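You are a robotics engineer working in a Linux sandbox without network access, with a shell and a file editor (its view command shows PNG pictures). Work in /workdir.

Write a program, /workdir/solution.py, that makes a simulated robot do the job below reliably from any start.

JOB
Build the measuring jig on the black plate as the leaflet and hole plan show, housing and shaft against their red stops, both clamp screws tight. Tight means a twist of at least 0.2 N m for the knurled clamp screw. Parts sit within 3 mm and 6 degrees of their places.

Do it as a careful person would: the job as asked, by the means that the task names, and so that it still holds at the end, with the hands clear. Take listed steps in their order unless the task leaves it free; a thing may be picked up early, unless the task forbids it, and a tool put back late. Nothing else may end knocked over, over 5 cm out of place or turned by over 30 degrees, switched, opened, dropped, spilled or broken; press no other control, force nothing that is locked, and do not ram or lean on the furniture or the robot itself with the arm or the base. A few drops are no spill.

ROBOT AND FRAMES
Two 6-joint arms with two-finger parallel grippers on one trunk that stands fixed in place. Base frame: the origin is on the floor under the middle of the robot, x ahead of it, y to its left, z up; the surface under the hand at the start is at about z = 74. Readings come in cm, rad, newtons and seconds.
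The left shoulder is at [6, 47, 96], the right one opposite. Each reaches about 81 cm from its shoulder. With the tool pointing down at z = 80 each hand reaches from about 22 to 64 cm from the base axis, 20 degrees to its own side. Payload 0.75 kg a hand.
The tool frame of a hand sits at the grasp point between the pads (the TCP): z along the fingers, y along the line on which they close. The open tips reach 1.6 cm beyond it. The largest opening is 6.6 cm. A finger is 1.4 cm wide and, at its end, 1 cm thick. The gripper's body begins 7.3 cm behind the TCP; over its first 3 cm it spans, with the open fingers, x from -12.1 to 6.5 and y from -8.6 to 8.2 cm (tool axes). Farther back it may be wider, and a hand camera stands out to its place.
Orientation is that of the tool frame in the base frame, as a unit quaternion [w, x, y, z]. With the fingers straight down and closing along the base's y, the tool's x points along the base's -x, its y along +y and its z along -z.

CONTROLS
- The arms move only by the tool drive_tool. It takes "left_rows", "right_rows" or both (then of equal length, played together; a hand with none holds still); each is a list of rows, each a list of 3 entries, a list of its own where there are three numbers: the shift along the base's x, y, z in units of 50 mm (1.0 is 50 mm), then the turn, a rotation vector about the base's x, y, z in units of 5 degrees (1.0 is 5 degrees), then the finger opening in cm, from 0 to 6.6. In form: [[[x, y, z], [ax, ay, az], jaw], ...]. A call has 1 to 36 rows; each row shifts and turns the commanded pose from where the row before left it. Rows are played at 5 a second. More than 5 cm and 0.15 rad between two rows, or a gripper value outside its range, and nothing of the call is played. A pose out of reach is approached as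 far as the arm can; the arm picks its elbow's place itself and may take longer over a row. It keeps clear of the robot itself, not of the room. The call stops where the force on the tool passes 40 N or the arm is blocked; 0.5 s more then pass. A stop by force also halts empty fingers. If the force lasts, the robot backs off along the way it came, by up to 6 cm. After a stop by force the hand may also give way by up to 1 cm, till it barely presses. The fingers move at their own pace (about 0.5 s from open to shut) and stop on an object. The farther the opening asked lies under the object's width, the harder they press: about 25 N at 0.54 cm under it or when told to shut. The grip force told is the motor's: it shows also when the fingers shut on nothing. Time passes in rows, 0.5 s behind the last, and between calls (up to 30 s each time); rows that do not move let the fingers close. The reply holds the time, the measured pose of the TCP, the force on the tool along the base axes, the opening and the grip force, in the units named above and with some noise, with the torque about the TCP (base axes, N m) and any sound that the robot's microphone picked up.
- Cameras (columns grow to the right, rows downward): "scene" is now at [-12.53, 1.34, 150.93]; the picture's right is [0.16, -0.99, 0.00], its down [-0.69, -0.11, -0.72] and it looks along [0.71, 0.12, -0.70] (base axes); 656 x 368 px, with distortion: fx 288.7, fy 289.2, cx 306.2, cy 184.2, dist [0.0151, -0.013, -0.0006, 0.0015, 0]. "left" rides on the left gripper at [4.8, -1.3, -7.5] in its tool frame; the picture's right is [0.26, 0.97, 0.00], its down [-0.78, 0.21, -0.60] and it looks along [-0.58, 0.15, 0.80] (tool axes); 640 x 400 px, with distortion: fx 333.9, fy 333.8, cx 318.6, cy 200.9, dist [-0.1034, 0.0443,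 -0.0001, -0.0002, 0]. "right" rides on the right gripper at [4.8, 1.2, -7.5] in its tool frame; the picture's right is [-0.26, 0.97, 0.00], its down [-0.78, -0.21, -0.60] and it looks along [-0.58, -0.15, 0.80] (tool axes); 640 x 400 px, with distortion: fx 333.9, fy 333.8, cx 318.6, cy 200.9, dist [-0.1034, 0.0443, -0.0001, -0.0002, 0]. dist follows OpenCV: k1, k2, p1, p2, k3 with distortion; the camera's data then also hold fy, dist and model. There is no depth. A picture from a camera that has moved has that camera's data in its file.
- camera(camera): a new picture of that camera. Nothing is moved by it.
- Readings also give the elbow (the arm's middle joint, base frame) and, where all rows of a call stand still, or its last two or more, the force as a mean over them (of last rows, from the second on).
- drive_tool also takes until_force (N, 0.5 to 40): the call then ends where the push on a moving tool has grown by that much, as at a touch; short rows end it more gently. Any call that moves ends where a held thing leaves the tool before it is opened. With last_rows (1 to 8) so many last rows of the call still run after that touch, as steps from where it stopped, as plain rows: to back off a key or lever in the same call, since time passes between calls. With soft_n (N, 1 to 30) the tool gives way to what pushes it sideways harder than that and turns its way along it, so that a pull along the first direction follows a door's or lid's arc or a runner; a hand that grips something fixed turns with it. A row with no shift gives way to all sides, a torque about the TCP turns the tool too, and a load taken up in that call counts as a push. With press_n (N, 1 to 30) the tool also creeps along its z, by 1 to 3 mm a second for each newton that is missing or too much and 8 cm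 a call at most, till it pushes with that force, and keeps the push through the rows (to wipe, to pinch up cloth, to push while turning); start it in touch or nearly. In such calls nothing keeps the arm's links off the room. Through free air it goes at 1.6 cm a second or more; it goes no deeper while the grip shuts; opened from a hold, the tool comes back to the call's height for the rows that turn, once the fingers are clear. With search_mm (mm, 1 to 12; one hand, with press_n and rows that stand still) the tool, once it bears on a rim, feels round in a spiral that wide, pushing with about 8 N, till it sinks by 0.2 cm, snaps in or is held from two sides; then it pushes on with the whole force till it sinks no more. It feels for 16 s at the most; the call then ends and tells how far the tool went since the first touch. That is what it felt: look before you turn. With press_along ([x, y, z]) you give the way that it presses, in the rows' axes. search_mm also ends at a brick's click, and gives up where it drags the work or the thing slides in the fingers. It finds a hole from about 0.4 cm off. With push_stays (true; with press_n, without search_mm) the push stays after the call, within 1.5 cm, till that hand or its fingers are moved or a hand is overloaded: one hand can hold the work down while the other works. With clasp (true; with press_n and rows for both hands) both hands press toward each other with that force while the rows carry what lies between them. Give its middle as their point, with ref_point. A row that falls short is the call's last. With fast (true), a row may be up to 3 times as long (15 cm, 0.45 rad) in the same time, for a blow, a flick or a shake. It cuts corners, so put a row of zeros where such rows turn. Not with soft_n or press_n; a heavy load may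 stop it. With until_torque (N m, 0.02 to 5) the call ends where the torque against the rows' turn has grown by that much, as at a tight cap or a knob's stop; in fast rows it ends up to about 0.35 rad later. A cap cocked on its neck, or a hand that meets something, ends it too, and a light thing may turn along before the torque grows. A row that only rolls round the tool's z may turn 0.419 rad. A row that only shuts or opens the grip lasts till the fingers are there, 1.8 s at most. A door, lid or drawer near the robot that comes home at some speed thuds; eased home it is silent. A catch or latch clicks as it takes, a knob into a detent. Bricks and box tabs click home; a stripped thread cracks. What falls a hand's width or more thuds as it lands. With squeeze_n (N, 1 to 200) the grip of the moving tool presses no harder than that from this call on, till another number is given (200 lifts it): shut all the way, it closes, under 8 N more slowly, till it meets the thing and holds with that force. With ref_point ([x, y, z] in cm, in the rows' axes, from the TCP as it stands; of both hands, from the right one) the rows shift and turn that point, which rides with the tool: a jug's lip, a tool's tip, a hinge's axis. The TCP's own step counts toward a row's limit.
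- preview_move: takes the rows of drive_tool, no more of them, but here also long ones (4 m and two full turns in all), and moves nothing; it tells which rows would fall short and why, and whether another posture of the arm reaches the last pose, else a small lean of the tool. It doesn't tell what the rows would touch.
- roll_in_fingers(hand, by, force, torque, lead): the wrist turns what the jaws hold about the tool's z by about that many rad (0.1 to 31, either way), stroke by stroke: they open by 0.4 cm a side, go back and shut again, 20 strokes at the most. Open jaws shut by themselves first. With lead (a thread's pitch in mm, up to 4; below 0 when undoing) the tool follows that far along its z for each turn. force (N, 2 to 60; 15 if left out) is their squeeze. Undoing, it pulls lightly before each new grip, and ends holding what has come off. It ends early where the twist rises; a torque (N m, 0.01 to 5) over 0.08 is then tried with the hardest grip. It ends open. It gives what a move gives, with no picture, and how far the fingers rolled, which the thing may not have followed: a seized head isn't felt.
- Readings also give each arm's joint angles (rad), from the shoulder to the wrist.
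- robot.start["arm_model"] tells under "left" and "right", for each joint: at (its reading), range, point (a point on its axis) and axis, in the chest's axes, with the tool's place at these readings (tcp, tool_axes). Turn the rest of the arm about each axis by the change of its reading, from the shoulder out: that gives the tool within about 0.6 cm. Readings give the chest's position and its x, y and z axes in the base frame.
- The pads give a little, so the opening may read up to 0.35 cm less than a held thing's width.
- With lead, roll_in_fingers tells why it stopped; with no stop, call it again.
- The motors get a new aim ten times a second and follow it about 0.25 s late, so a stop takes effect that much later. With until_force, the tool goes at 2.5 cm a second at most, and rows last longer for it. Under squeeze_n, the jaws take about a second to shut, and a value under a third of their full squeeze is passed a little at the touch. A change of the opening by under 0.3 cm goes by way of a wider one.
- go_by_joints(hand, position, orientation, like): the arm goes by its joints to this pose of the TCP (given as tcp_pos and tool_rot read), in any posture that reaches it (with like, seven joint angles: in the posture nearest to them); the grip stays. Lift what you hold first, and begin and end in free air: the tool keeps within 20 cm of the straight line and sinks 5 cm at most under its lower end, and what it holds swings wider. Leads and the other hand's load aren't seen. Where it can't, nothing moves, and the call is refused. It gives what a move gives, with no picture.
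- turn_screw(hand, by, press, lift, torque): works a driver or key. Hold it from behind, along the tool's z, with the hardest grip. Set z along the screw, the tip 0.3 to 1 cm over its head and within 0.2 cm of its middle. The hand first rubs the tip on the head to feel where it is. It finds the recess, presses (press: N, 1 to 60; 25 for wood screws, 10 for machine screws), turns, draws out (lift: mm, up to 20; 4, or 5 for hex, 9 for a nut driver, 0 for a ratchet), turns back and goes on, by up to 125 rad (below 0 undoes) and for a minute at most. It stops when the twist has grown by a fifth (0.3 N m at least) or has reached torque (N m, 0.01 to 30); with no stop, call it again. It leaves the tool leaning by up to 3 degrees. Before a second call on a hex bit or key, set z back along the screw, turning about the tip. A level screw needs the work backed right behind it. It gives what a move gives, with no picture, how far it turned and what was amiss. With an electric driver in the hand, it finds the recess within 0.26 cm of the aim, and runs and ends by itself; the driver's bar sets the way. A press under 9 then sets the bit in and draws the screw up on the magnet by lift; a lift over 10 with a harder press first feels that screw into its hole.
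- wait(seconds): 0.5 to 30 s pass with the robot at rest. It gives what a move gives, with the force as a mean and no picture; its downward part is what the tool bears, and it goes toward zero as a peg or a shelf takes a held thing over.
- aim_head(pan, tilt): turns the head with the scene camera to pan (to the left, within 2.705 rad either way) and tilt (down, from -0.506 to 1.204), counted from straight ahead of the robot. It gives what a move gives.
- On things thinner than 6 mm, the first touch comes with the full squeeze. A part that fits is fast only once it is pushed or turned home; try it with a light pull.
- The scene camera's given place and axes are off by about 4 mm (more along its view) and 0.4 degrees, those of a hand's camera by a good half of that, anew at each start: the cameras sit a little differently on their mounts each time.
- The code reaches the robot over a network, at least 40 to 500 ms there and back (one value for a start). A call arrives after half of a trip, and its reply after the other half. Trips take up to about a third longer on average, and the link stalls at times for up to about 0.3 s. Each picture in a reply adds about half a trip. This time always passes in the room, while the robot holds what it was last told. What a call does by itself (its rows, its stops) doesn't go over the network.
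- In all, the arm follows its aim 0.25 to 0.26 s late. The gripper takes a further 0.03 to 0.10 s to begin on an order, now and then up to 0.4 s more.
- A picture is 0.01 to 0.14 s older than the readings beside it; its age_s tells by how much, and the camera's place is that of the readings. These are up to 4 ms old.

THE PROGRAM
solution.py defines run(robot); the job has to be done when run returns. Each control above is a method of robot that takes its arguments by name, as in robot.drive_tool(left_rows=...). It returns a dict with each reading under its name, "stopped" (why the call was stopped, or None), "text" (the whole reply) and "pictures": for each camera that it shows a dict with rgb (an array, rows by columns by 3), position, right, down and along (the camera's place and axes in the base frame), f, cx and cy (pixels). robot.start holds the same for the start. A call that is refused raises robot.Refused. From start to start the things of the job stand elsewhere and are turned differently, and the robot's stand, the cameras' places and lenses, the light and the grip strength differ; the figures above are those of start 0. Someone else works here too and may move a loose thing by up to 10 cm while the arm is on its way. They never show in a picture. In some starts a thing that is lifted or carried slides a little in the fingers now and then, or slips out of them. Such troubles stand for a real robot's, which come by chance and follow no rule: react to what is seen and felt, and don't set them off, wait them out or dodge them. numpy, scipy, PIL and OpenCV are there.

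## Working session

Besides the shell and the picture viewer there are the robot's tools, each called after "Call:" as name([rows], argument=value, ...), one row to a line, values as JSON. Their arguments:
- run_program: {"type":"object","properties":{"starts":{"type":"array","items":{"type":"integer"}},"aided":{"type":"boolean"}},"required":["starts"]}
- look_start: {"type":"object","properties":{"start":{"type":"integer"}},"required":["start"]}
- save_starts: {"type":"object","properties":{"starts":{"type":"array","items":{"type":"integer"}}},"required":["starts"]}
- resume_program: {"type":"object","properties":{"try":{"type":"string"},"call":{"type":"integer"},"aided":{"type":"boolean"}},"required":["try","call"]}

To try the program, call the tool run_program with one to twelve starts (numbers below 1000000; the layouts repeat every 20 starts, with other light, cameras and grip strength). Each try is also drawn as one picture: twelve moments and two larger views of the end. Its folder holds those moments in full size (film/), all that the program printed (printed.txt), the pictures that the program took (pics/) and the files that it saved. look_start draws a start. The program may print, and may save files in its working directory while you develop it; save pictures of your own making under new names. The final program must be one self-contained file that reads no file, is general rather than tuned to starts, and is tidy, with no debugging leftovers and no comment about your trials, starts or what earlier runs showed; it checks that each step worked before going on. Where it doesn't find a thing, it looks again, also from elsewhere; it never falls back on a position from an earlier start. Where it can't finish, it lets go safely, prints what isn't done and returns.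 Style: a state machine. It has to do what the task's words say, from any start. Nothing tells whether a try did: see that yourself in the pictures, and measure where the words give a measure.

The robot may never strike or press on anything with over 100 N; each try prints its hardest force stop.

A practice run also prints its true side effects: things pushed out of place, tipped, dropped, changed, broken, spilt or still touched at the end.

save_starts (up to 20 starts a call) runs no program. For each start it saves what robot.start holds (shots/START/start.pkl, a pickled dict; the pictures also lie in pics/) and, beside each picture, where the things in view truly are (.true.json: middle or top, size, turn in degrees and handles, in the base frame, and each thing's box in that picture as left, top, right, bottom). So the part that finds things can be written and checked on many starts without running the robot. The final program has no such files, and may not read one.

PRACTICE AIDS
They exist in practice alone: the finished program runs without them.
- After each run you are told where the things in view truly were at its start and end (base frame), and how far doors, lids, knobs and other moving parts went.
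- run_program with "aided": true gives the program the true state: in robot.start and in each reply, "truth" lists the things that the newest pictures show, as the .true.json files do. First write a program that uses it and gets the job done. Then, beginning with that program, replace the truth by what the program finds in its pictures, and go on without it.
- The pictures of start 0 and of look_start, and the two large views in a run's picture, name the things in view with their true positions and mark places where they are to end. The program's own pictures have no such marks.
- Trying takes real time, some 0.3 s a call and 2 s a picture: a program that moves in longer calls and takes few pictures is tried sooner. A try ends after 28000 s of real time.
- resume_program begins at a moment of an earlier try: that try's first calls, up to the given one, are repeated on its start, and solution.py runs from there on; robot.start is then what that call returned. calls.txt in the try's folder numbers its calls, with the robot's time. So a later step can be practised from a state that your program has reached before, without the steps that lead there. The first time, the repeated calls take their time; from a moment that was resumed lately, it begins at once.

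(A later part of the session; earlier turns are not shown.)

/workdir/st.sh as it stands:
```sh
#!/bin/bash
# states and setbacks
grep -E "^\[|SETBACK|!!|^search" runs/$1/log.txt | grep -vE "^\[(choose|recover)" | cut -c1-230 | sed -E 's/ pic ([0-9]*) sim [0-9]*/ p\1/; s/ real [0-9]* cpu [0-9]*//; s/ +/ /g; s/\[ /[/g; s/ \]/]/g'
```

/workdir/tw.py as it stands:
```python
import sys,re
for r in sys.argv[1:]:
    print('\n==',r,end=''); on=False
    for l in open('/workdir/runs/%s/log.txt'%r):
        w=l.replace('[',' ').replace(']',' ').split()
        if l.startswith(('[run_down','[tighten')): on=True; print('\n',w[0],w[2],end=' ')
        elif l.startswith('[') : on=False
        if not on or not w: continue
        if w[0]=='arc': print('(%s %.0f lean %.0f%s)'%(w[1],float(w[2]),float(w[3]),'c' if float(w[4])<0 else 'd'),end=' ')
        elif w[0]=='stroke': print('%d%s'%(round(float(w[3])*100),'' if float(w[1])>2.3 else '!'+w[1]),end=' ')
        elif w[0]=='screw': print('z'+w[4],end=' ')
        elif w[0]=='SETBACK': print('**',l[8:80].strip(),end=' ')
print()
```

Call:
run_program(starts=[24,25,48,49,31,34,37,39,80,22,30,26], aided=true)

```text
start 24: the program ran to its end; ended at 2358 s after 1347 calls; force stops 0; side effects: none; picture: runs/019_start24/film.png
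truly, at the start (base frame, cm): blue rest post middle [24.6, 6.2, 75.6], turned -41.0 degrees; blue rest post middle [27.6, 50.9, 75.6], turned -138.0 degrees; blue rest post middle [21.5, 10.0, 75.6], turned 177.0 degrees; red stop pin middle [32.6, 40.0, 77.7], turned -90.0 degrees; red stop pin middle [38.2, 34.6, 77.7], turned -82.0 degrees; red stop pin middle [43.8, 45.4, 77.7], turned -74.0 degrees; red stop pin middle [49.4, 40.0, 77.7], turned -66.0 degrees; green heel post middle [35.9, 30.1, 76.5], turned 107.0 degrees; green heel post middle [64.9, 49.5, 76.5], turned 155.0 degrees; steel vee block middle [41.4, 26.7, 76.1], turned 145.0 degrees; steel vee block middle [53.9, 27.5, 76.1], turned 44.0 degrees; white reference ball middle [56.3, 36.4, 77.3], turned 109.0 degrees; aluminium bearing housing middle [33.1, -16.9, 75.4], turned -94.0 degrees; brass shaft middle [43.7, -33.6, 75.2], turned 38.0 degrees; yellow clamp strap middle [54.5, 1.3, 74.5], turned -50.0 degrees; yellow clamp strap middle [51.4, -30.6, 74.5], turned -87.0 degrees
truly, at the end (base frame, cm): red stop pin middle [47.0, -2.0, 77.6], turned 52.0 degrees; red stop pin middle [47.0, 10.0, 77.6], turned 59.0 degrees; red stop pin middle [47.0, 16.0, 77.6], turned -174.0 degrees; red stop pin middle [41.0, 19.1, 77.6], turned -102.0 degrees; green heel post middle [44.0, 4.0, 77.3], turned -169.0 degrees; green heel post middle [35.0, 13.0, 77.3], turned 145.0 degrees; steel vee block middle [44.0, -2.0, 76.9], turned -90.0 degrees; steel vee block middle [38.0, -2.0, 76.9], turned 90.0 degrees; white reference ball middle [35.0, 22.0, 78.1], turned -81.0 degrees; aluminium bearing housing middle [43.1, 13.1, 79.4], turned -90.0 degrees; brass shaft middle [41.4, -2.0, 79.0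], turned -90.0 degrees; yellow clamp strap middle [43.9, 7.0, 79.7], turned -90.0 degrees; yellow clamp strap middle [38.0, 13.1, 79.7], turned -179.0 degrees; knurled clamp screw middle [44.0, 7.0, 78.8], turned -25.0 degrees; knurled clamp screw middle [38.0, 13.0, 78.8], turned -53.0 degrees
Setback: the heel post is not where it was
The jig is built.

start 25: the program ran to its end; ended at 2412 s after 1463 calls; force stops 0; side effects: none; picture: runs/019_start25/film.png
truly, at the start (base frame, cm): blue rest post middle [28.2, 18.5, 74.9], turned -104.0 degrees; blue rest post middle [57.7, 49.2, 75.6], turned 118.0 degrees; blue rest post middle [52.6, 27.9, 75.6], turned 179.0 degrees; red stop pin middle [32.6, 40.0, 77.7], turned -90.0 degrees; red stop pin middle [38.2, 34.6, 77.7], turned -82.0 degrees; red stop pin middle [43.8, 45.4, 77.7], turned -74.0 degrees; red stop pin middle [49.4, 40.0, 77.7], turned -66.0 degrees; green heel post middle [24.9, 23.3, 74.8], turned 49.0 degrees; green heel post middle [54.7, 6.9, 76.5], turned -75.0 degrees; steel vee block middle [34.7, 51.3, 76.1], turned 66.0 degrees; steel vee block middle [23.5, 31.6, 76.1], turned 84.0 degrees; white reference ball middle [46.9, 49.4, 77.3], turned 98.0 degrees; aluminium bearing housing middle [38.2, -16.6, 75.4], turned 12.0 degrees; brass shaft middle [46.3, -34.4, 75.2], turned 163.0 degrees; yellow clamp strap middle [27.0, -33.6, 74.5], turned -12.0 degrees; yellow clamp strap middle [26.7, 5.2, 74.5], turned 18.0 degrees
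truly, at the end (base frame, cm): red stop pin middle [47.1, -2.0, 77.6], turned 32.0 degrees; red stop pin middle [47.1, 10.0, 77.6], turned -165.0 degrees; red stop pin middle [41.0, 19.0, 77.6], turned -47.0 degrees; red stop pin middle [47.0, 16.0, 77.6], turned 102.0 degrees; green heel post middle [35.0, 13.0, 77.3], turned 134.0 degrees; green heel post middle [44.0, 4.0, 77.3], turned -101.0 degrees; steel vee block middle [44.0, -2.0, 76.9], turned -90.0 degrees; steel vee block middle [38.0, -2.0, 76.9], turned -90.0 degrees; white reference ball middle [35.0, 22.0, 78.1], turned -83.0 degrees; aluminium bearing housing middle [43.2, 13.0, 79.4], turned -90.0 degrees; brass shaft middle [41.5, -2.0, 79.0], turned -90.0 degrees; yellow clamp strap middle [38.0, 13.0, 79.7], turned 179.0 degrees; yellow clamp strap middle [43.9, 7.0, 79.7], turned -89.0 degrees; knurled clamp screw middle [38.0, 13.0, 78.8], turned -21.0 degrees; knurled clamp screw middle [44.0, 7.0, 78.8], turned -97.0 degrees
Setback: the heel post is not where it was
The jig is built.

start 48: the program ran to its end; ended at 2337 s after 1427 calls; force stops 0; side effects: none; picture: runs/019_start48/film.png
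truly, at the start (base frame, cm): blue rest post middle [62.7, 28.0, 75.6], turned 132.0 degrees; blue rest post middle [31.1, 43.7, 75.6], turned 9.0 degrees; blue rest post middle [29.7, 12.3, 75.6], turned 79.0 degrees; red stop pin middle [37.6, 35.0, 77.7], turned -90.0 degrees; red stop pin middle [43.2, 29.6, 77.7], turned -82.0 degrees; red stop pin middle [48.8, 40.4, 77.7], turned -74.0 degrees; red stop pin middle [54.4, 35.0, 77.7], turned -66.0 degrees; green heel post middle [58.2, 44.2, 76.5], turned -116.0 degrees; green heel post middle [30.9, 16.7, 76.5], turned -98.0 degrees; steel vee block middle [48.9, 20.7, 76.7], turned -151.0 degrees; steel vee block middle [58.0, 18.8, 76.1], turned 121.0 degrees; white reference ball middle [32.1, 28.9, 77.3], turned -94.0 degrees; aluminium bearing housing middle [43.7, -22.4, 75.4], turned 116.0 degrees; brass shaft middle [55.8, -33.4, 75.2], turned 40.0 degrees; yellow clamp strap middle [63.1, 13.4, 74.5], turned 94.0 degrees; yellow clamp strap middle [32.3, -10.1, 74.5], turned 139.0 degrees
truly, at the end (base frame, cm): blue rest post middle [46.0, 8.0, 76.4], turned 115.0 degrees; red stop pin middle [52.0, 11.0, 77.6], turned 101.0 degrees; red stop pin middle [52.0, 5.0, 77.6], turned 89.0 degrees; red stop pin middle [52.0, -7.0, 77.6], turned 47.0 degrees; red stop pin middle [46.0, 14.0, 77.6], turned -16.0 degrees; green heel post middle [49.0, -1.0, 77.3], turned -55.0 degrees; green heel post middle [40.0, 8.0, 77.3], turned 161.0 degrees; steel vee block middle [49.0, -7.0, 76.9], turned 90.0 degrees; steel vee block middle [43.0, -7.0, 76.9], turned 90.0 degrees; white reference ball middle [40.0, 17.0, 78.1], turned 170.0 degrees; aluminium bearing housing middle [48.1, 7.9, 79.4],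 turned -91.0 degrees; brass shaft middle [46.4, -7.0, 79.0], turned 90.0 degrees; yellow clamp strap middle [43.0, 8.0, 79.7], turned 179.0 degrees; yellow clamp strap middle [49.0, 2.0, 79.7], turned -90.0 degrees; knurled clamp screw middle [49.0, 2.0, 78.8], turned -13.0 degrees; knurled clamp screw middle [43.0, 8.0, 78.8], turned -100.0 degrees
The jig is built.

start 49: the program ran to its end; ended at 2686 s after 1523 calls; force stops 0; side effects: none; picture: runs/019_start49/film.png
truly, at the start (base frame, cm): blue rest post middle [69.3, 47.5, 75.6], turned -122.0 degrees; blue rest post middle [63.6, 43.5, 75.6], turned -128.0 degrees; blue rest post middle [48.1, 49.7, 75.6], turned -89.0 degrees; red stop pin middle [37.6, 35.0, 77.7], turned -90.0 degrees; red stop pin middle [43.2, 29.6, 77.7], turned -82.0 degrees; red stop pin middle [48.8, 40.4, 77.7], turned -74.0 degrees; red stop pin middle [54.4, 35.0, 77.7], turned -66.0 degrees; green heel post middle [61.5, 16.0, 76.5], turned -91.0 degrees; green heel post middle [34.9, 46.1, 76.5], turned -71.0 degrees; steel vee block middle [65.0, 31.1, 76.1], turned -17.0 degrees; steel vee block middle [31.3, 41.7, 76.1], turned -120.0 degrees; white reference ball middle [55.7, 49.1, 77.3], turned 135.0 degrees; aluminium bearing housing middle [39.6, -24.6, 75.4], turned -16.0 degrees; brass shaft middle [47.0, -34.1, 75.6], turned -90.0 degrees; yellow clamp strap middle [37.5, -41.4, 74.5], turned -59.0 degrees; yellow clamp strap middle [65.6, -26.1, 74.5], turned -10.0 degrees
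truly, at the end (base frame, cm): blue rest post middle [46.0, 8.0, 76.4], turned -139.0 degrees; red stop pin middle [52.0, 11.0, 77.6], turned 37.0 degrees; red stop pin middle [52.0, 5.0, 77.6], turned 44.0 degrees; red stop pin middle [52.1, -7.0, 77.6], turned 44.0 degrees; red stop pin middle [46.0, 14.1, 77.6], turned 133.0 degrees; green heel post middle [40.0, 8.0, 77.3], turned 146.0 degrees; green heel post middle [49.0, -1.0, 77.3], turned -1.0 degrees; steel vee block middle [43.0, -7.0, 76.9], turned -90.0 degrees; steel vee block middle [49.0, -7.0, 76.9], turned -90.0 degrees; white reference ball middle [40.0, 17.0, 78.1], turned -114.0 degrees; aluminium bearing housing middle [48.1, 8.1, 79.4], turned -90.0 degrees; brass shaft middle [46.5, -7.0, 79.0], turned 90.0 degrees; yellow clamp strap middle [49.0, 2.0, 79.7], turned -91.0 degrees; yellow clamp strap middle [43.0, 8.0, 79.7], turned 180.0 degrees; knurled clamp screw middle [43.0, 8.0, 78.8], turned -36.0 degrees; knurled clamp screw middle [49.0, 2.0, 78.8], turned -17.0 degrees
Setback: the clamp screw is not where it was
The jig is built.

start 31: the program ran to its end; ended at 2200 s after 1345 calls; force stops 0; side effects: none; picture: runs/019_start31/film.png
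truly, at the start (base frame, cm): blue rest post middle [54.4, 36.3, 75.6], turned -65.0 degrees; blue rest post middle [58.9, 45.2, 75.6], turned 167.0 degrees; blue rest post middle [24.4, 58.3, 75.6], turned -69.0 degrees; red stop pin middle [32.6, 50.0, 77.7], turned -90.0 degrees; red stop pin middle [38.2, 44.6, 77.7], turned -82.0 degrees; red stop pin middle [43.8, 55.4, 77.7], turned -74.0 degrees; red stop pin middle [49.4, 50.0, 77.7], turned -66.0 degrees; green heel post middle [50.1, 29.9, 76.5], turned 31.0 degrees; green heel post middle [29.1, 20.9, 76.5], turned -7.0 degrees; steel vee block middle [28.9, 53.1, 76.1], turned -59.0 degrees; steel vee block middle [56.3, 23.7, 76.1], turned 79.0 degrees; white reference ball middle [24.1, 30.3, 77.3], turned 69.0 degrees; aluminium bearing housing middle [32.5, -11.4, 75.4], turned -2.0 degrees; brass shaft middle [51.1, -24.9, 75.2], turned -81.0 degrees; yellow clamp strap middle [25.3, -0.7, 74.5], turned -71.0 degrees; yellow clamp strap middle [43.9, -3.8, 74.5], turned -20.0 degrees
truly, at the end (base frame, cm): red stop pin middle [41.0, 29.0, 77.6], turned 169.0 degrees; red stop pin middle [47.0, 8.0, 77.6], turned 2.0 degrees; red stop pin middle [47.1, 20.0, 77.6], turned 107.0 degrees; green heel post middle [35.0, 23.1, 77.3], turned -11.0 degrees; green heel post middle [44.0, 14.0, 77.3], turned 131.0 degrees; steel vee block middle [38.0, 8.0, 76.9], turned -90.0 degrees; steel vee block middle [44.0, 8.0, 76.9], turned 90.0 degrees; white reference ball middle [35.0, 32.0, 78.1], turned 15.0 degrees; aluminium bearing housing middle [43.2, 23.0, 79.4], turned -90.0 degrees; brass shaft middle [41.4, 8.0, 79.0], turned -90.0 degrees; yellow clamp strap middle [38.1, 23.8, 79.8],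 turned -169.0 degrees; yellow clamp strap middle [43.9, 17.0, 79.7], turned -89.0 degrees; knurled clamp screw middle [38.1, 23.8, 79.4], turned -108.0 degrees; knurled clamp screw middle [44.0, 17.0, 78.8], turned -37.0 degrees; leaflet middle [72.1, 47.7, 87.3], turned -88.0 degrees
Setback: the clamp screw is not where it was
Setback: the clamp screw is not where it was
Setback: not found: clamp screw
The strap has to be put right.
Setback: the strap is not where it was
Setback: the strap is not where it was
Setback: the strap has shifted
Setback: the strap is not where it was
Setback: the strap is not where it was
Setback: the strap is not where it was
Setback: the strap is not where it was
Not done: strap at D4; clamp screw at D4

start 34: the program ran to its end; ended at 2742 s after 1703 calls; force stops 1, the hardest at 40 N; side effects: none; picture: runs/019_start34/film.png
truly, at the start (base frame, cm): blue rest post middle [35.6, 19.3, 75.6], turned -36.0 degrees; blue rest post middle [30.6, 33.1, 75.6], turned 168.0 degrees; blue rest post middle [28.9, 25.9, 75.6], turned 6.0 degrees; red stop pin middle [37.6, 35.0, 77.7], turned -90.0 degrees; red stop pin middle [43.2, 29.6, 77.7], turned -82.0 degrees; red stop pin middle [48.8, 40.4, 77.7], turned -74.0 degrees; red stop pin middle [54.4, 35.0, 77.7], turned -66.0 degrees; green heel post middle [47.5, 20.8, 77.1], turned -126.0 degrees; green heel post middle [29.6, 5.3, 76.5], turned 79.0 degrees; steel vee block middle [63.1, 35.2, 76.1], turned 82.0 degrees; steel vee block middle [61.4, 25.5, 76.1], turned -21.0 degrees; white reference ball middle [48.1, 53.7, 77.3], turned 124.0 degrees; aluminium bearing housing middle [37.5, -24.3, 75.4], turned 76.0 degrees; brass shaft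 middle [62.0, -35.7, 75.2], turned 159.0 degrees; yellow clamp strap middle [50.3, -19.8, 74.5], turned -145.0 degrees; yellow clamp strap middle [58.2, 1.1, 74.5], turned -78.0 degrees
truly, at the end (base frame, cm): red stop pin middle [52.0, -7.0, 77.6], turned 60.0 degrees; red stop pin middle [46.0, 14.0, 77.6], turned -11.0 degrees; red stop pin middle [52.1, 5.0, 77.6], turned 34.0 degrees; red stop pin middle [52.1, 11.0, 77.6], turned -74.0 degrees; green heel post middle [40.0, 8.0, 77.3], turned 146.0 degrees; green heel post middle [49.0, -1.0, 77.3], turned 36.0 degrees; steel vee block middle [49.0, -7.0, 76.9], turned -90.0 degrees; steel vee block middle [43.0, -7.0, 76.9], turned -90.0 degrees; white reference ball middle [40.0, 17.0, 78.1], turned -29.0 degrees; aluminium bearing housing middle [48.2, 8.0, 79.4], turned -90.0 degrees; brass shaft middle [46.4, -7.0, 79.0], turned 90.0 degrees; yellow clamp strap middle [43.0, 8.0, 79.7], turned -180.0 degrees; yellow clamp strap middle [49.0, 2.0, 79.7], turned -90.0 degrees; knurled clamp screw middle [43.0, 8.0, 78.8], turned -126.0 degrees; knurled clamp screw middle [49.0, 2.0, 78.8], turned -26.0 degrees
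Setback: the housing is not where it was
Setback: the stroke round the screw was cut short
The jig is built.

start 37: the program ran to its end; ended at 2682 s after 1558 calls; force stops 0; side effects: none; picture: runs/019_start37/film.png
truly, at the start (base frame, cm): blue rest post middle [42.4, 54.8, 75.6], turned 54.0 degrees; blue rest post middle [59.3, 13.2, 75.6], turned 179.0 degrees; blue rest post middle [25.3, 15.0, 75.6], turned -171.0 degrees; red stop pin middle [32.6, 40.0, 77.7], turned -90.0 degrees; red stop pin middle [38.2, 34.6, 77.7], turned -82.0 degrees; red stop pin middle [43.8, 45.4, 77.7], turned -74.0 degrees; red stop pin middle [49.4, 40.0, 77.7], turned -66.0 degrees; green heel post middle [26.5, 28.8, 76.5], turned -26.0 degrees; green heel post middle [55.2, 7.5, 76.5], turned -174.0 degrees; steel vee block middle [36.2, 53.9, 76.1], turned 97.0 degrees; steel vee block middle [26.1, 54.5, 76.1], turned 117.0 degrees; white reference ball middle [25.0, 46.3, 77.3], turned 95.0 degrees; aluminium bearing housing middle [29.0, -17.5, 75.4], turned -63.0 degrees; brass shaft middle [38.1, -39.6, 75.2], turned -104.0 degrees; yellow clamp strap middle [63.1, -6.6, 74.5], turned -105.0 degrees; yellow clamp strap middle [45.1, -19.6, 74.5], turned 82.0 degrees
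truly, at the end (base frame, cm): red stop pin middle [47.0, -2.0, 77.6], turned 88.0 degrees; red stop pin middle [41.0, 19.0, 77.6], turned -142.0 degrees; red stop pin middle [47.0, 10.0, 77.6], turned -123.0 degrees; red stop pin middle [47.0, 16.0, 77.6], turned 29.0 degrees; green heel post middle [44.0, 4.0, 77.3], turned -165.0 degrees; green heel post middle [35.0, 13.0, 77.3], turned -41.0 degrees; steel vee block middle [38.0, -2.0, 76.9], turned -90.0 degrees; steel vee block middle [44.0, -2.0, 76.9], turned -90.0 degrees; white reference ball middle [35.0, 22.0, 78.1], turned -1.0 degrees; aluminium bearing housing middle [43.1, 13.0, 79.4], turned -90.0 degrees; brass shaft middle [41.4, -2.0, 79.0], turned 90.0 degrees; yellow clamp strap middle [38.0, 13.1, 79.7], turned 180.0 degrees; yellow clamp strap middle [43.9, 7.0, 79.7], turned -90.0 degrees; knurled clamp screw middle [44.0, 7.0, 78.8], turned -62.0 degrees; knurled clamp screw middle [38.0, 13.0, 78.8], turned 97.0 degrees; leaflet middle [63.4, 42.5, 87.3], turned -95.0 degrees
Setback: the screw does not tighten
The jig is built.

start 39: the program ran to its end; ended at 3002 s after 1843 calls; force stops 0; side effects: none; picture: runs/019_start39/film.png
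truly, at the start (base frame, cm): blue rest post middle [37.6, 4.8, 75.6], turned 115.0 degrees; blue rest post middle [48.9, 43.6, 75.6], turned -165.0 degrees; blue rest post middle [34.8, 24.7, 75.6], turned -155.0 degrees; red stop pin middle [42.6, 30.0, 77.7], turned -90.0 degrees; red stop pin middle [48.2, 24.6, 77.7], turned -82.0 degrees; red stop pin middle [53.8, 35.4, 77.7], turned -74.0 degrees; red stop pin middle [59.4, 30.0, 77.7], turned -66.0 degrees; green heel post middle [66.8, 21.4, 76.5], turned -165.0 degrees; green heel post middle [38.6, 40.3, 76.5], turned 16.0 degrees; steel vee block middle [66.5, 43.0, 76.1], turned 98.0 degrees; steel vee block middle [33.8, 15.1, 76.1], turned -70.0 degrees; white reference ball middle [66.9, 8.0, 77.3], turned 25.0 degrees; aluminium bearing housing middle [39.7, -29.4, 75.4], turned 90.0 degrees; brass shaft middle [55.6, -45.0, 75.2], turned -135.0 degrees; yellow clamp strap middle [64.4, -8.8, 74.5], turned -26.0 degrees; yellow clamp strap middle [51.0, -29.6, 74.5], turned 148.0 degrees
truly, at the end (base frame, cm): blue rest post middle [51.0, 3.0, 76.4], turned -143.0 degrees; red stop pin middle [57.0, 6.0, 77.6], turned 98.0 degrees; red stop pin middle [57.0, 0.0, 77.6], turned 26.0 degrees; red stop pin middle [51.0, 9.1, 77.6], turned -46.0 degrees; red stop pin middle [57.0, -12.0, 77.6], turned -67.0 degrees; green heel post middle [45.0, 3.0, 77.3], turned -148.0 degrees; green heel post middle [54.0, -6.0, 77.3], turned 99.0 degrees; steel vee block middle [48.0, -12.0, 76.9], turned 90.0 degrees; steel vee block middle [54.0, -12.0, 76.9], turned -90.0 degrees; white reference ball middle [45.0, 12.0, 78.1], turned -49.0 degrees; aluminium bearing housing middle [53.1, 3.1, 79.4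], turned -90.0 degrees; brass shaft middle [51.4, -12.0, 79.0], turned -90.0 degrees; yellow clamp strap middle [53.9, -3.0, 79.7], turned -90.0 degrees; yellow clamp strap middle [48.0, 3.1, 79.7], turned -180.0 degrees; knurled clamp screw middle [54.0, -3.0, 78.8], turned 122.0 degrees; knurled clamp screw middle [48.0, 3.0, 78.8], turned -71.0 degrees
Setback: the clamp screw is not where it was
Setback: the housing is not well seated at the rests
Setback: the strap is not where it was
The jig is built.

start 80: the program ran to its end; ended at 2465 s after 1482 calls; force stops 0; side effects: none; picture: runs/019_start80/film.png
truly, at the start (base frame, cm): blue rest post middle [29.5, 18.0, 75.6], turned -149.0 degrees; blue rest post middle [34.1, 18.3, 75.6], turned 170.0 degrees; blue rest post middle [32.1, 22.2, 75.6], turned 133.0 degrees; red stop pin middle [37.6, 35.0, 77.7], turned -90.0 degrees; red stop pin middle [43.2, 29.6, 77.7], turned -82.0 degrees; red stop pin middle [48.8, 40.4, 77.7], turned -74.0 degrees; red stop pin middle [54.4, 35.0, 77.7], turned -66.0 degrees; green heel post middle [34.0, 3.1, 76.5], turned -118.0 degrees; green heel post middle [40.2, 22.7, 76.5], turned 110.0 degrees; steel vee block middle [55.0, 50.4, 76.1], turned 138.0 degrees; steel vee block middle [62.9, 25.6, 76.1], turned -178.0 degrees; white reference ball middle [31.1, 12.5, 77.3], turned -119.0 degrees; aluminium bearing housing middle [40.8, -23.0, 75.4], turned -153.0 degrees; brass shaft middle [49.9, -38.1, 75.2], turned -57.0 degrees; yellow clamp strap middle [33.0, -35.6, 74.5], turned -77.0 degrees; yellow clamp strap middle [52.5, -14.1, 74.5], turned 19.0 degrees
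truly, at the end (base frame, cm): blue rest post middle [46.0, 8.0, 76.4], turned 18.0 degrees; red stop pin middle [52.0, -7.0, 77.6], turned 79.0 degrees; red stop pin middle [52.0, 5.0, 77.6], turned 105.0 degrees; red stop pin middle [46.0, 14.0, 77.6], turned -153.0 degrees; green heel post middle [49.0, -1.0, 77.3], turned -102.0 degrees; green heel post middle [40.0, 8.0, 77.3], turned -94.0 degrees; steel vee block middle [49.0, -7.0, 76.9], turned -90.0 degrees; steel vee block middle [43.0, -7.0, 76.9], turned 90.0 degrees; white reference ball middle [40.0, 17.0, 78.1], turned -161.0 degrees; aluminium bearing housing middle [48.1, 8.0, 79.4], turned -90.0 degrees; brass shaft middle [46.4, -7.0, 79.0], turned -90.0 degrees; yellow clamp strap middle [48.9, 2.0, 79.7], turned -89.0 degrees; yellow clamp strap middle [43.0, 8.0, 79.7], turned 179.0 degrees; knurled clamp screw middle [43.0, 8.0, 78.8], turned -28.0 degrees; knurled clamp screw middle [49.0, 2.0, 78.8], turned -35.0 degrees
Setback: the shaft is not well seated at the vees
The jig is built.

start 22: the program ran to its end; ended at 2829 s after 1802 calls; force stops 0; side effects: none; picture: runs/019_start22/film.png
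truly, at the start (base frame, cm): blue rest post middle [57.8, 41.9, 75.6], turned -165.0 degrees; blue rest post middle [53.9, 34.2, 75.3], turned -13.0 degrees; blue rest post middle [39.5, 4.8, 75.6], turned -10.0 degrees; red stop pin middle [47.6, 25.0, 77.7], turned -90.0 degrees; red stop pin middle [53.2, 19.6, 77.7], turned -82.0 degrees; red stop pin middle [58.8, 30.4, 77.7], turned -74.0 degrees; red stop pin middle [64.4, 25.0, 77.7], turned -66.0 degrees; green heel post middle [63.2, 37.2, 76.5], turned -120.0 degrees; green heel post middle [43.3, 9.8, 76.5], turned -175.0 degrees; steel vee block middle [42.4, 25.7, 76.1], turned -40.0 degrees; steel vee block middle [66.9, 13.3, 74.7], turned 17.0 degrees; white reference ball middle [49.8, 40.5, 77.3], turned -137.0 degrees; aluminium bearing housing middle [45.6, -29.1, 75.4], turned 22.0 degrees; brass shaft middle [51.0, -51.0, 75.2], turned -97.0 degrees; yellow clamp strap middle [72.4, -47.0, 74.5], turned 103.0 degrees; yellow clamp strap middle [41.5, -16.8, 74.5], turned -41.0 degrees
truly, at the end (base frame, cm): blue rest post middle [56.0, -2.0, 76.4], turned -42.0 degrees; red stop pin middle [62.0, -17.0, 77.6], turned 68.0 degrees; red stop pin middle [62.0, 1.0, 77.6], turned -35.0 degrees; red stop pin middle [56.0, 4.0, 77.6], turned 7.0 degrees; red stop pin middle [62.0, -5.0, 77.6], turned -81.0 degrees; green heel post middle [50.0, -2.0, 77.3], turned -124.0 degrees; green heel post middle [59.0, -11.0, 77.3], turned 177.0 degrees; steel vee block middle [59.0, -17.0, 76.9], turned 90.0 degrees; steel vee block middle [53.0, -17.0, 76.9], turned 90.0 degrees; white reference ball middle [50.0, 7.0, 78.1], turned 32.0 degrees; aluminium bearing housing middle [58.1, -2.0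, 79.4], turned -90.0 degrees; brass shaft middle [56.4, -17.0, 79.0], turned 90.0 degrees; yellow clamp strap middle [53.0, -2.0, 79.7], turned 179.0 degrees; yellow clamp strap middle [59.0, -8.0, 79.7], turned -91.0 degrees; knurled clamp screw middle [59.0, -8.0, 78.8], turned -72.0 degrees; knurled clamp screw middle [53.0, -2.0, 78.8], turned -78.0 degrees
Setback: the shaft is not well seated at the vees
The jig is built.

start 30: the program ran to its end; ended at 3442 s after 2258 calls; force stops 0; side effects: none; picture: runs/019_start30/film.png
truly, at the start (base frame, cm): blue rest post middle [39.3, 2.9, 75.6], turned 46.0 degrees; blue rest post middle [43.2, 3.5, 75.6], turned 103.0 degrees; blue rest post middle [38.4, 16.9, 75.6], turned -147.0 degrees; red stop pin middle [47.6, 30.0, 77.7], turned -90.0 degrees; red stop pin middle [53.2, 24.6, 77.7], turned -82.0 degrees; red stop pin middle [58.8, 35.4, 77.7], turned -74.0 degrees; red stop pin middle [64.4, 30.0, 77.7], turned -66.0 degrees; green heel post middle [46.6, -6.3, 76.5], turned -159.0 degrees; green heel post middle [41.8, 12.2, 76.5], turned -101.0 degrees; steel vee block middle [68.7, 12.4, 76.1], turned -98.0 degrees; steel vee block middle [68.2, 28.5, 76.1], turned 33.0 degrees; white reference ball middle [52.4, 20.0, 74.9], turned -89.0 degrees; aluminium bearing housing middle [45.5, -29.9, 75.4], turned 43.0 degrees; brass shaft middle [63.1, -50.5, 75.2], turned -74.0 degrees; yellow clamp strap middle [42.3, -12.5, 74.5], turned 88.0 degrees; yellow clamp strap middle [43.8, -43.7, 74.5], turned 40.0 degrees
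truly, at the end (base frame, cm): blue rest post middle [56.0, 3.0, 76.4], turned 162.0 degrees; red stop pin middle [62.1, 6.0, 77.6], turned 125.0 degrees; red stop pin middle [62.0, 0.0, 77.6], turned -165.0 degrees; red stop pin middle [56.0, 9.0, 77.6], turned 178.0 degrees; red stop pin middle [62.1, -12.0, 77.6], turned -64.0 degrees; green heel post middle [59.0, -6.0, 77.3], turned -62.0 degrees; green heel post middle [50.0, 3.0, 77.3], turned 147.0 degrees; steel vee block middle [53.0, -12.0, 76.9], turned -90.0 degrees; steel vee block middle [59.0, -12.0, 76.9], turned -90.0 degrees; white reference ball middle [50.0, 12.0, 78.1], turned 86.0 degrees; aluminium bearing housing middle [58.2, 3.0, 79.4], turned -91.0 degrees; brass shaft middle [56.5, -12.0, 79.0], turned -90.0 degrees; yellow clamp strap middle [58.9, -3.0, 79.7], turned -89.0 degrees; yellow clamp strap middle [53.0, 3.0, 79.7], turned -180.0 degrees; knurled clamp screw middle [59.0, -3.0, 78.8], turned -34.0 degrees; knurled clamp screw middle [53.0, 3.0, 78.8], turned -127.0 degrees
Setback: the clamp screw is not where it was
Setback: the clamp screw is not where it was
Setback: the rest post is not where it was
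Setback: the shaft is not well seated at the vees
Setback: the housing has slid too far in the fingers
Setback: the right arm was stopped: stopped in row 9 (right hand): the held thing left the tool; the commanded pose is now the measured one
Setback: the clamp screw is not well seated at D4
The strap has to be put right.
The jig is built.

start 26: the program ran to its end; ended at 3997 s after 2041 calls; force stops 0; side effects: none; picture: runs/019_start26/film.png
truly, at the start (base frame, cm): blue rest post middle [36.7, 11.0, 75.6], turned 32.0 degrees; blue rest post middle [39.2, 18.8, 75.6], turned -16.0 degrees; blue rest post middle [39.7, 41.5, 75.6], turned -60.0 degrees; red stop pin middle [42.6, 30.0, 77.7], turned -90.0 degrees; red stop pin middle [48.2, 24.6, 77.7], turned -82.0 degrees; red stop pin middle [53.8, 35.4, 77.7], turned -74.0 degrees; red stop pin middle [59.4, 30.0, 77.7], turned -66.0 degrees; green heel post middle [67.0, 33.5, 76.5], turned 44.0 degrees; green heel post middle [57.0, 12.0, 77.3], turned -119.0 degrees; steel vee block middle [35.0, 19.5, 76.1], turned -167.0 degrees; steel vee block middle [57.0, 43.0, 76.1], turned 126.0 degrees; white reference ball middle [54.4, 19.3, 74.9], turned 112.0 degrees; aluminium bearing housing middle [38.4, -26.3, 75.4], turned 143.0 degrees; brass shaft middle [50.3, -36.2, 75.5], turned -9.0 degrees; yellow clamp strap middle [57.9, -48.7, 74.5], turned 71.0 degrees; yellow clamp strap middle [64.8, -7.0, 74.5], turned 138.0 degrees
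truly, at the end (base frame, cm): blue rest post middle [51.0, 3.0, 76.4], turned 172.0 degrees; red stop pin middle [57.1, 6.0, 77.6], turned 110.0 degrees; red stop pin middle [57.0, 0.0, 77.6], turned 157.0 degrees; red stop pin middle [57.0, -12.0, 77.6], turned -180.0 degrees; red stop pin middle [51.0, 9.1, 77.6], turned -91.0 degrees; green heel post middle [54.0, -6.0, 77.3], turned -33.0 degrees; green heel post middle [45.0, 3.0, 77.3], turned -55.0 degrees; steel vee block middle [54.0, -12.0, 76.9], turned -90.0 degrees; steel vee block middle [48.0, -12.0, 76.9], turned 90.0 degrees; white reference ball middle [45.0, 12.0, 78.1], turned -122.0 degrees; aluminium bearing housing middle [53.2, 3.1, 79.4], turned -91.0 degrees; brass shaft middle [51.4, -12.0, 79.0], turned 90.0 degrees; yellow clamp strap middle [48.0, 3.0, 79.7], turned 179.0 degrees; yellow clamp strap middle [54.0, -3.0, 79.7], turned -89.0 degrees; knurled clamp screw middle [48.0, 3.0, 78.8], turned 29.0 degrees; knurled clamp screw middle [54.0, -3.0, 78.8], turned -23.0 degrees
Setback: the housing is not where it was
The housing has to be put right.
Setback: the screw does not tighten
Setback: the screw does not tighten
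The jig is built.
```

```bash
cd /workdir; cp -r src src_ctx12; for d in runs/019_start*; do echo $d; grep probe $d/log.txt | awk '{printf "%s%s%s(%d,%d°,y%s) ", ($3=="1"?"d":""), $5, ($7=="1"?"*":""), $9*100, $11, $17; if ($3=="0") g=$13; } END {print " grip",g}' | sed 's/ d0.10/\n   d0.10/g'; done
```

```text
runs/019_start22
d0.10(-5,-45°,y?) d0.20(-1,-45°,y?) 0.20(20,-44°,y?) 0.27(13,-44°,y?) 0.34(18,-44°,y?)
   d0.10(-4,-45°,y?) d0.20(0,-45°,y?) 0.20(21,-44°,y?) 0.27(21,-44°,y?) 0.34(19,-44°,y?)  grip 33.5
runs/019_start24
d0.10(2,-45°,y?) d0.20(2,-45°,y?) 0.20(23,-44°,y?) 0.27(25,-44°,y?) 0.34(22,-44°,y?)
   d0.10(0,-45°,y?) d0.20(0,-45°,y?) 0.20(24,-44°,y?) 0.27(25,-44°,y?) 0.34(28,-44°,y?)  grip 23.6
runs/019_start25
d0.10(-1,-45°,y?) d0.20(-2,-45°,y?) 0.20(23,-44°,y?) 0.27(15,-44°,y?) 0.34(12,-44°,y?)
   d0.10(8,-45°,y?) d0.20(-1,-45°,y?) 0.20(25,-44°,y?) 0.27(24,-44°,y?) 0.34(16,-44°,y?)  grip 32.9
runs/019_start26
d0.10(-1,-45°,y?) d0.20(-3,-45°,y?) 0.20(23,-44°,y?) 0.27(22,-44°,y?) 0.34(23,-44°,y?)
   d0.10(-3,-45°,y?) d0.20(-9,-45°,y?) 0.20(20,-44°,y?) 0.27(15,-45°,y?) 0.34(21,-44°,y?)  grip 23.1
runs/019_start30
d0.10(1,-38°,y?) d0.20(-1,-38°,y?) 0.20(23,-37°,y?) 0.27(28,-37°,y?) 0.34(23,-37°,y?)
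   d0.10(0,-45°,y?) d0.20(3,-45°,y?) 0.20(24,-44°,y?) 0.27(24,-44°,y?) 0.34(23,-44°,y?)  grip 32.7
runs/019_start31
d0.10(2,-45°,y?) d0.20(-1,-45°,y?) 0.20*(-18,-1°,y?) 0.27(41,-44°,y?) 0.34(50,-43°,y?)  grip 33.3
runs/019_start34
d0.10(-4,-45°,y?) d0.20(-2,-45°,y?) 0.20(21,-44°,y?) 0.27(25,-44°,y?) 0.34(27,-45°,y?)
   d0.10(2,-45°,y?) d0.20(1,-45°,y?) 0.20(30,-44°,y?) 0.27(25,-44°,y?) 0.34(28,-44°,y?)  grip 30.1
runs/019_start37
d0.10(-3,-45°,y?) d0.20(4,-45°,y?) 0.20(20,-44°,y?) 0.27(26,-44°,y?) 0.34(28,-44°,y?)
   d0.10(-1,-45°,y?) d0.20(0,-45°,y?) 0.20(21,-44°,y?) 0.27(21,-44°,y?) 0.34(21,-44°,y?)  grip 21.8
runs/019_start39
d0.10(-1,-45°,y?) d0.20(1,-45°,y?) 0.20(17,-44°,y?) 0.27(17,-45°,y?) 0.34(25,-44°,y?)
   d0.10(-3,-45°,y?) d0.20(9,-45°,y?) 0.20(20,-44°,y?) 0.27(21,-44°,y?) 0.34(18,-44°,y?)  grip 24.9
runs/019_start48
d0.10(-2,-45°,y?) d0.20(-3,-45°,y?) 0.20(24,-44°,y?) 0.27(28,-44°,y?) 0.34(18,-44°,y?)
   d0.10(2,-45°,y?) d0.20(-4,-45°,y?) 0.20(30,-44°,y?) 0.27(30,-44°,y?) 0.34*(-25,-18°,y?) 0.41(40,-44°,y?)  grip 31.8
runs/019_start49
d0.10(-3,-45°,y?) d0.20(-4,-45°,y?) 0.20(17,-45°,y?) 0.27(20,-45°,y?) 0.34(19,-44°,y?)
   d0.10(7,-45°,y?) d0.20(1,-45°,y?) 0.20(34,-44°,y?) 0.27(28,-44°,y?) 0.34(26,-44°,y?)  grip 32.6
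runs/019_start80
d0.10(-4,-45°,y?) d0.20(-1,-45°,y?) 0.20(27,-44°,y?) 0.27(24,-44°,y?) 0.34(28,-44°,y?)
   d0.10(-3,-45°,y?) d0.20(-2,-45°,y?) 0.20(28,-43°,y?) 0.27(21,-44°,y?) 0.34(25,-44°,y?)  grip 32.9
```

```bash
cd /workdir && ./st.sh 019_start31 | tail -48 | cut -c1-170
```

```text
search 0 2 [] []
[inspect] call 1024 p159 
[fetch] call 1037 p162 clamp screw [-14.99 -8.54 -1.07] > D4 left cost 2.8 lean 25c w2.6
[put] call 1055 p165 lean 56d
SETBACK the clamp screw is not where it was
[search] call 1076 p167 
search 0 2 ['clamp screw'] [[-4.0, 12.0], [2.0, 10.0], [-1.0, -10.0], [-3.0, 1.0]]
search 1 4 ['clamp screw'] [[-1.0, -10.0], [3.0, 10.0], [-3.0, 7.0], [1.0, -4.0]]
search 2 7 ['clamp screw'] [[-1.0, -14.0], [4.0, 10.0], [1.0, -8.0], [-2.0, 7.0]]
search 3 10 ['clamp screw'] [[1.0, -8.0], [4.0, 10.0], [-2.0, 7.0], [-3.0, -9.0]]
search 4 13 ['clamp screw'] [[7.0, 3.0], [4.0, 10.0], [1.0, -8.0], [-3.0, 7.0]]
search 5 16 ['clamp screw'] [[3.0, 10.0], [2.0, -9.0], [-3.0, 7.0], [-2.0, 1.0]]
SETBACK not found: clamp screw
[inspect] call 1160 p187 
[fetch] call 1174 p190 strap [-2.51 3.93 3.8] > D4 left cost 0.2 lean 6d w1.8
SETBACK the strap is not where it was
[search] call 1180 p191 
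search 0 2 [] [[-7.0, 5.0], [7.0, 3.0], [3.0, 10.0], [-1.0, -9.0]]
[inspect] call 1189 p193 
[fetch] call 1202 p196 strap [-2.98 3.84 3.73] > D4 left cost 0.1 lean 3c w1.8
SETBACK the strap is not where it was
[search] call 1207 p197 
search 0 2 ['strap'] [[-4.0, 4.0], [7.0, 3.0], [-1.0, -8.0], [-8.0, 5.0]]
search 1 4 [] [[7.0, 3.0], [5.0, -11.0], [0.0, -9.0], [-3.0, 6.0]]
[inspect] call 1224 p201 
[fetch] call 1236 p204 strap [-2.95 3.85 3.81] > D4 left cost 0.4 lean 10c w1.8
SETBACK the strap has shifted
[inspect] call 1243 p206 
[fetch] call 1257 p209 strap [-2.92 3.88 3.67] > D4 left cost 0.0 lean 0d w1.8
SETBACK the strap is not where it was
[search] call 1264 p211 
search 0 2 [] [[-5.0, 6.0], [7.0, 4.0], [1.0, -8.0], [-16.0, 4.0]]
[inspect] call 1274 p213 
[fetch] call 1286 p216 strap [-2.95 3.87 3.76] > D4 left cost 0.1 lean 2d w1.8
SETBACK the strap is not where it was
[search] call 1291 p217 
search 0 2 [] [[2.0, 10.0], [-2.0, 8.0], [-2.0, -9.0], [-1.0, -6.0]]
[inspect] call 1299 p219 
[fetch] call 1311 p222 strap [-2.95 3.86 3.73] > D4 left cost 0.1 lean 3c w1.8
SETBACK the strap is not where it was
[search] call 1316 p223 
search 0 2 [] [[-7.0, 5.0], [5.0, 10.0], [-2.0, 1.0], [-3.0, 7.0]]
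[inspect] call 1325 p225 
[fetch] call 1338 p228 strap [-2.87 3.87 3.8] > D4 left cost 0.2 lean 6d w1.8
SETBACK the strap is not where it was
[give_up] call 1343 p229 
[withdraw] call 1343 p229 
[report] call 1345 p229 
```

```bash
cd /workdir && grep -h "^   sy" runs/019_start*/log.txt | grep -vc '?'; grep -h "^   sy" runs/019_start*/log.txt | wc -l; python3 tw.py 019_start37 019_start26 019_start25 019_start39 019_start22 019_start31| cut -c1-300; grep -E "^\[" runs/019_start37/log.txt | tail -22 | cut -c1-120; for d in runs/019_start*; do grep -h "^   sy" $d/log.txt | grep -v '?' | awk '{printf "%d ",$3}'; echo $d; done
```

```text
0
720

== 019_start37
 run_down 835 (left 150 lean 0c) z4.74 5 9 5 z4.64 9 1 5 z4.5 6 8 6 z4.34 2 
 tighten 911 (left 45 lean 0c) z4.22 4 0 z4.28 5 2 7 z4.24 1 1 3 z4.19 0 0 -1 z4.14 2 4 21 z4.09 18 21 22 z4.1 21 22 22 z4.09 26 z4.03 
 run_down 1164 (left 150 lean 0c) z4.82 5 7 3 z4.6 3 7 8 z4.42 8 5 6 z4.27 
 tighten 1227 (left 45 lean 0c) z4.29 5 8 z4.25 6 6 9 z4.17 12 4 2 z4.14 5 0 3 z4.09 6 11 7 z4.05 1 16 24 z4.02 20 13 17 z4.04 13 13 22 z4.04 16 20 17 z4.03 16 20 21 z4.04 21 26 18 z4.04 ** the screw does not tighten 
 tighten 1456 (left 45 lean 11c) z4.07 -1 -1 z4.09 25 24 26 z4.08 15 z4.11 
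== 019_start26
 run_down 1083 (right 98 lean 34c) z4.82 -4 -8 -2 z4.73 -3 2 -5 z4.62 7 -1 -6 z4.52 -2 -2 2 z4.41 -6 7 -6 z4.31 0 
 tighten 1245 (right 45 lean 23c) z4.3 -6 -1 z4.29 -4 -6 -5 z4.23 4 -4 -3 z4.18 3 21 10 z4.15 13 25 z4.19 
 run_down 1494 (left 120 lean 23c) z4.8 5 1 1 z4.68 5 -1 8 z4.56 -3 3 2 z4.44 4 6 -3 z4.3 
 tighten 1606 (left 45 lean 23c) z4.29 -2 -1 z4.31 -2 1 -9 z4.26 -4 -6 0 z4.21 -3 -1 -3 z4.17 -6 -9 16 z4.11 20 19 15 z4.13 16 20 12 z4.15 12 16 14 z4.13 12 ** the screw does not tighten 
 tighten 1811 (left 45 lean 23c) z4.11 -2 -4 z4.14 10 12 12 z4.13 10 16 12 z4.14 8 7 14 z4.15 15 12 ** the screw does not tighten 
 tighten 1930 (left 45 lean 23d) z4.05 1 -2 z4.01 27 23 24 z4.03 25 z4.03 
== 019_start25
 run_down 907 (left 150 lean 11c) z4.79 0 1 0 z4.66 1 6 6 z4.51 -2 6 8 z4.36 0 3 
 tighten 992 (left 45 lean 11c) z4.22 0 0 z4.25 -3 -6 6 z4.21 -3 0 1 z4.17 10 22 24 z4.15 20 18 z4.1 
 run_down 1227 (left 150 lean 0c) z4.84 3 5 3 z4.65 6 1 2 z4.49 6 4 7 z4.31 6 
 tighten 1306 (left 45 lean 0c) z4.31 7 7 z4.28 1 3 6 z4.21 9 6 8 z4.17 7 0 5 z4.13 8 36 34 z4.1 28 25 z4.15 
== 019_start39
 run_down 1220 (right 82 lean 34c) z4.83 -5 -19 -9 z4.75 -10 -12 -11 z4.67 -6 10 -8 z4.57 -7 -18 -12 z4.5 -9 -4 -3 z4.41 -1 -15 -2 z4.31 1 
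 tighten 1388 (right 45 lean 34c) z4.25 -3 -4 z4.27 -18 -8 -15 z4.23 -10 -14 -13 z4.17 -7 4 20 z4.14 24 19 19 z4.15 z4.1 
 run_down 1594 (left 120 lean 23c) z4.8 11 6 -4 z4.67 0 2 1 z4.57 7 4 8 z4.44 -2 -5 0 z4.32 -2 
 tighten 1690 (left 45 lean 23c) z4.27 0 1 z4.28 -4 -6 -5 z4.23 -8 -6 -10 z4.17 -6 -11 10 z4.12 27 31 31 z4.13 28 z4.12 
== 019_start22
 run_down 1118 (right 75 lean 34c) z4.87 -2 -5 -5 z4.75 -6 -3 -4 z4.64 -6 -1 -7 z4.57 -10 -6 -11 z4.48 -5 -2 -10 z4.41 -2 -7 -13 z4.34 -10 -11 
 tighten 1267 (right 45 lean 34c) z4.37 -3 -5 z4.33 -14 -19 -13 z4.29 -16 -8 -6 z4.24 -9 -15 -14 z4.19 -16 21 16 z4.16 12 17 z4.18 
 run_down 1528 (right 82 lean 34c) z4.89 -1 -14 -7 z4.75 -10 -15 -7 z4.65 11 2 0 z4.57 -6 -4 -4 z4.48 -1 -2 -5 z4.39 -4 -7 -5 z4.31 -15 
 tighten 1660 (right 45 lean 34c) z4.29 -4 2 z4.28 -13 -16 -6 z4.23 -3 -7 -5 z4.18 -1 -4 26 z4.14 16 26 21 z4.14 z4.17 
== 019_start31
 run_down 751 (left 150 lean 0c) z4.78 10 5 1 z4.61 6 7 8 z4.47 6 9 10 z4.31 4 
 tighten 821 (left 45 lean 0c) z4.22 -1 0 z4.23 -1 3 4 z4.18 8 7 4 z4.14 0 7 0 z4.1 8 29 43 z4.06 38 51 z4.05 
[run_down] call 835 pic 151 sim 1354 real 1865 cpu 54 
[tighten] call 911 pic 155 sim 1534 real 2035 cpu 55 
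[choose] call 1095 pic 164 sim 1840 real 2425 cpu 57 
[inspect] call 1095 pic 164 sim 1840 real 2425 cpu 57 
[choose] call 1108 pic 167 sim 1858 real 2443 cpu 58 
[fetch] call 1108 pic 167 sim 1858 real 2443 cpu 58 clamp screw [  7.62 -30.    -1.12] > D4 right cost 4.1 lean 40d w2.6
[put] call 1128 pic 170 sim 1893 real 2477 cpu 58 lean 40c
[choose] call 1150 pic 172 sim 1927 real 2528 cpu 58 
[inspect] call 1150 pic 172 sim 1927 real 2528 cpu 58 
[choose] call 1164 pic 175 sim 1952 real 2554 cpu 59 
[run_down] call 1164 pic 175 sim 1952 real 2554 cpu 59 
[tighten] call 1227 pic 179 sim 2110 real 2730 cpu 60 
[recover] call 1442 pic 191 sim 2471 real 3349 cpu 62 
[choose] call 1442 pic 191 sim 2471 real 3349 cpu 62 
[inspect] call 1442 pic 191 sim 2471 real 3349 cpu 62 
[choose] call 1456 pic 194 sim 2500 real 3379 cpu 63 
[tighten] call 1456 pic 194 sim 2500 real 3379 cpu 63 
[choose] call 1541 pic 198 sim 2641 real 3654 cpu 65 
[inspect] call 1541 pic 198 sim 2641 real 3654 cpu 65 
[choose] call 1555 pic 201 sim 2670 real 3686 cpu 66 
[withdraw] call 1555 pic 201 sim 2670 real 3686 cpu 66 
[report] call 1558 pic 201 sim 2682 real 3696 cpu 66 
runs/019_start22
runs/019_start24
runs/019_start25
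runs/019_start26
runs/019_start30
runs/019_start31
runs/019_start34
runs/019_start37
runs/019_start39
runs/019_start48
runs/019_start49
runs/019_start80
```

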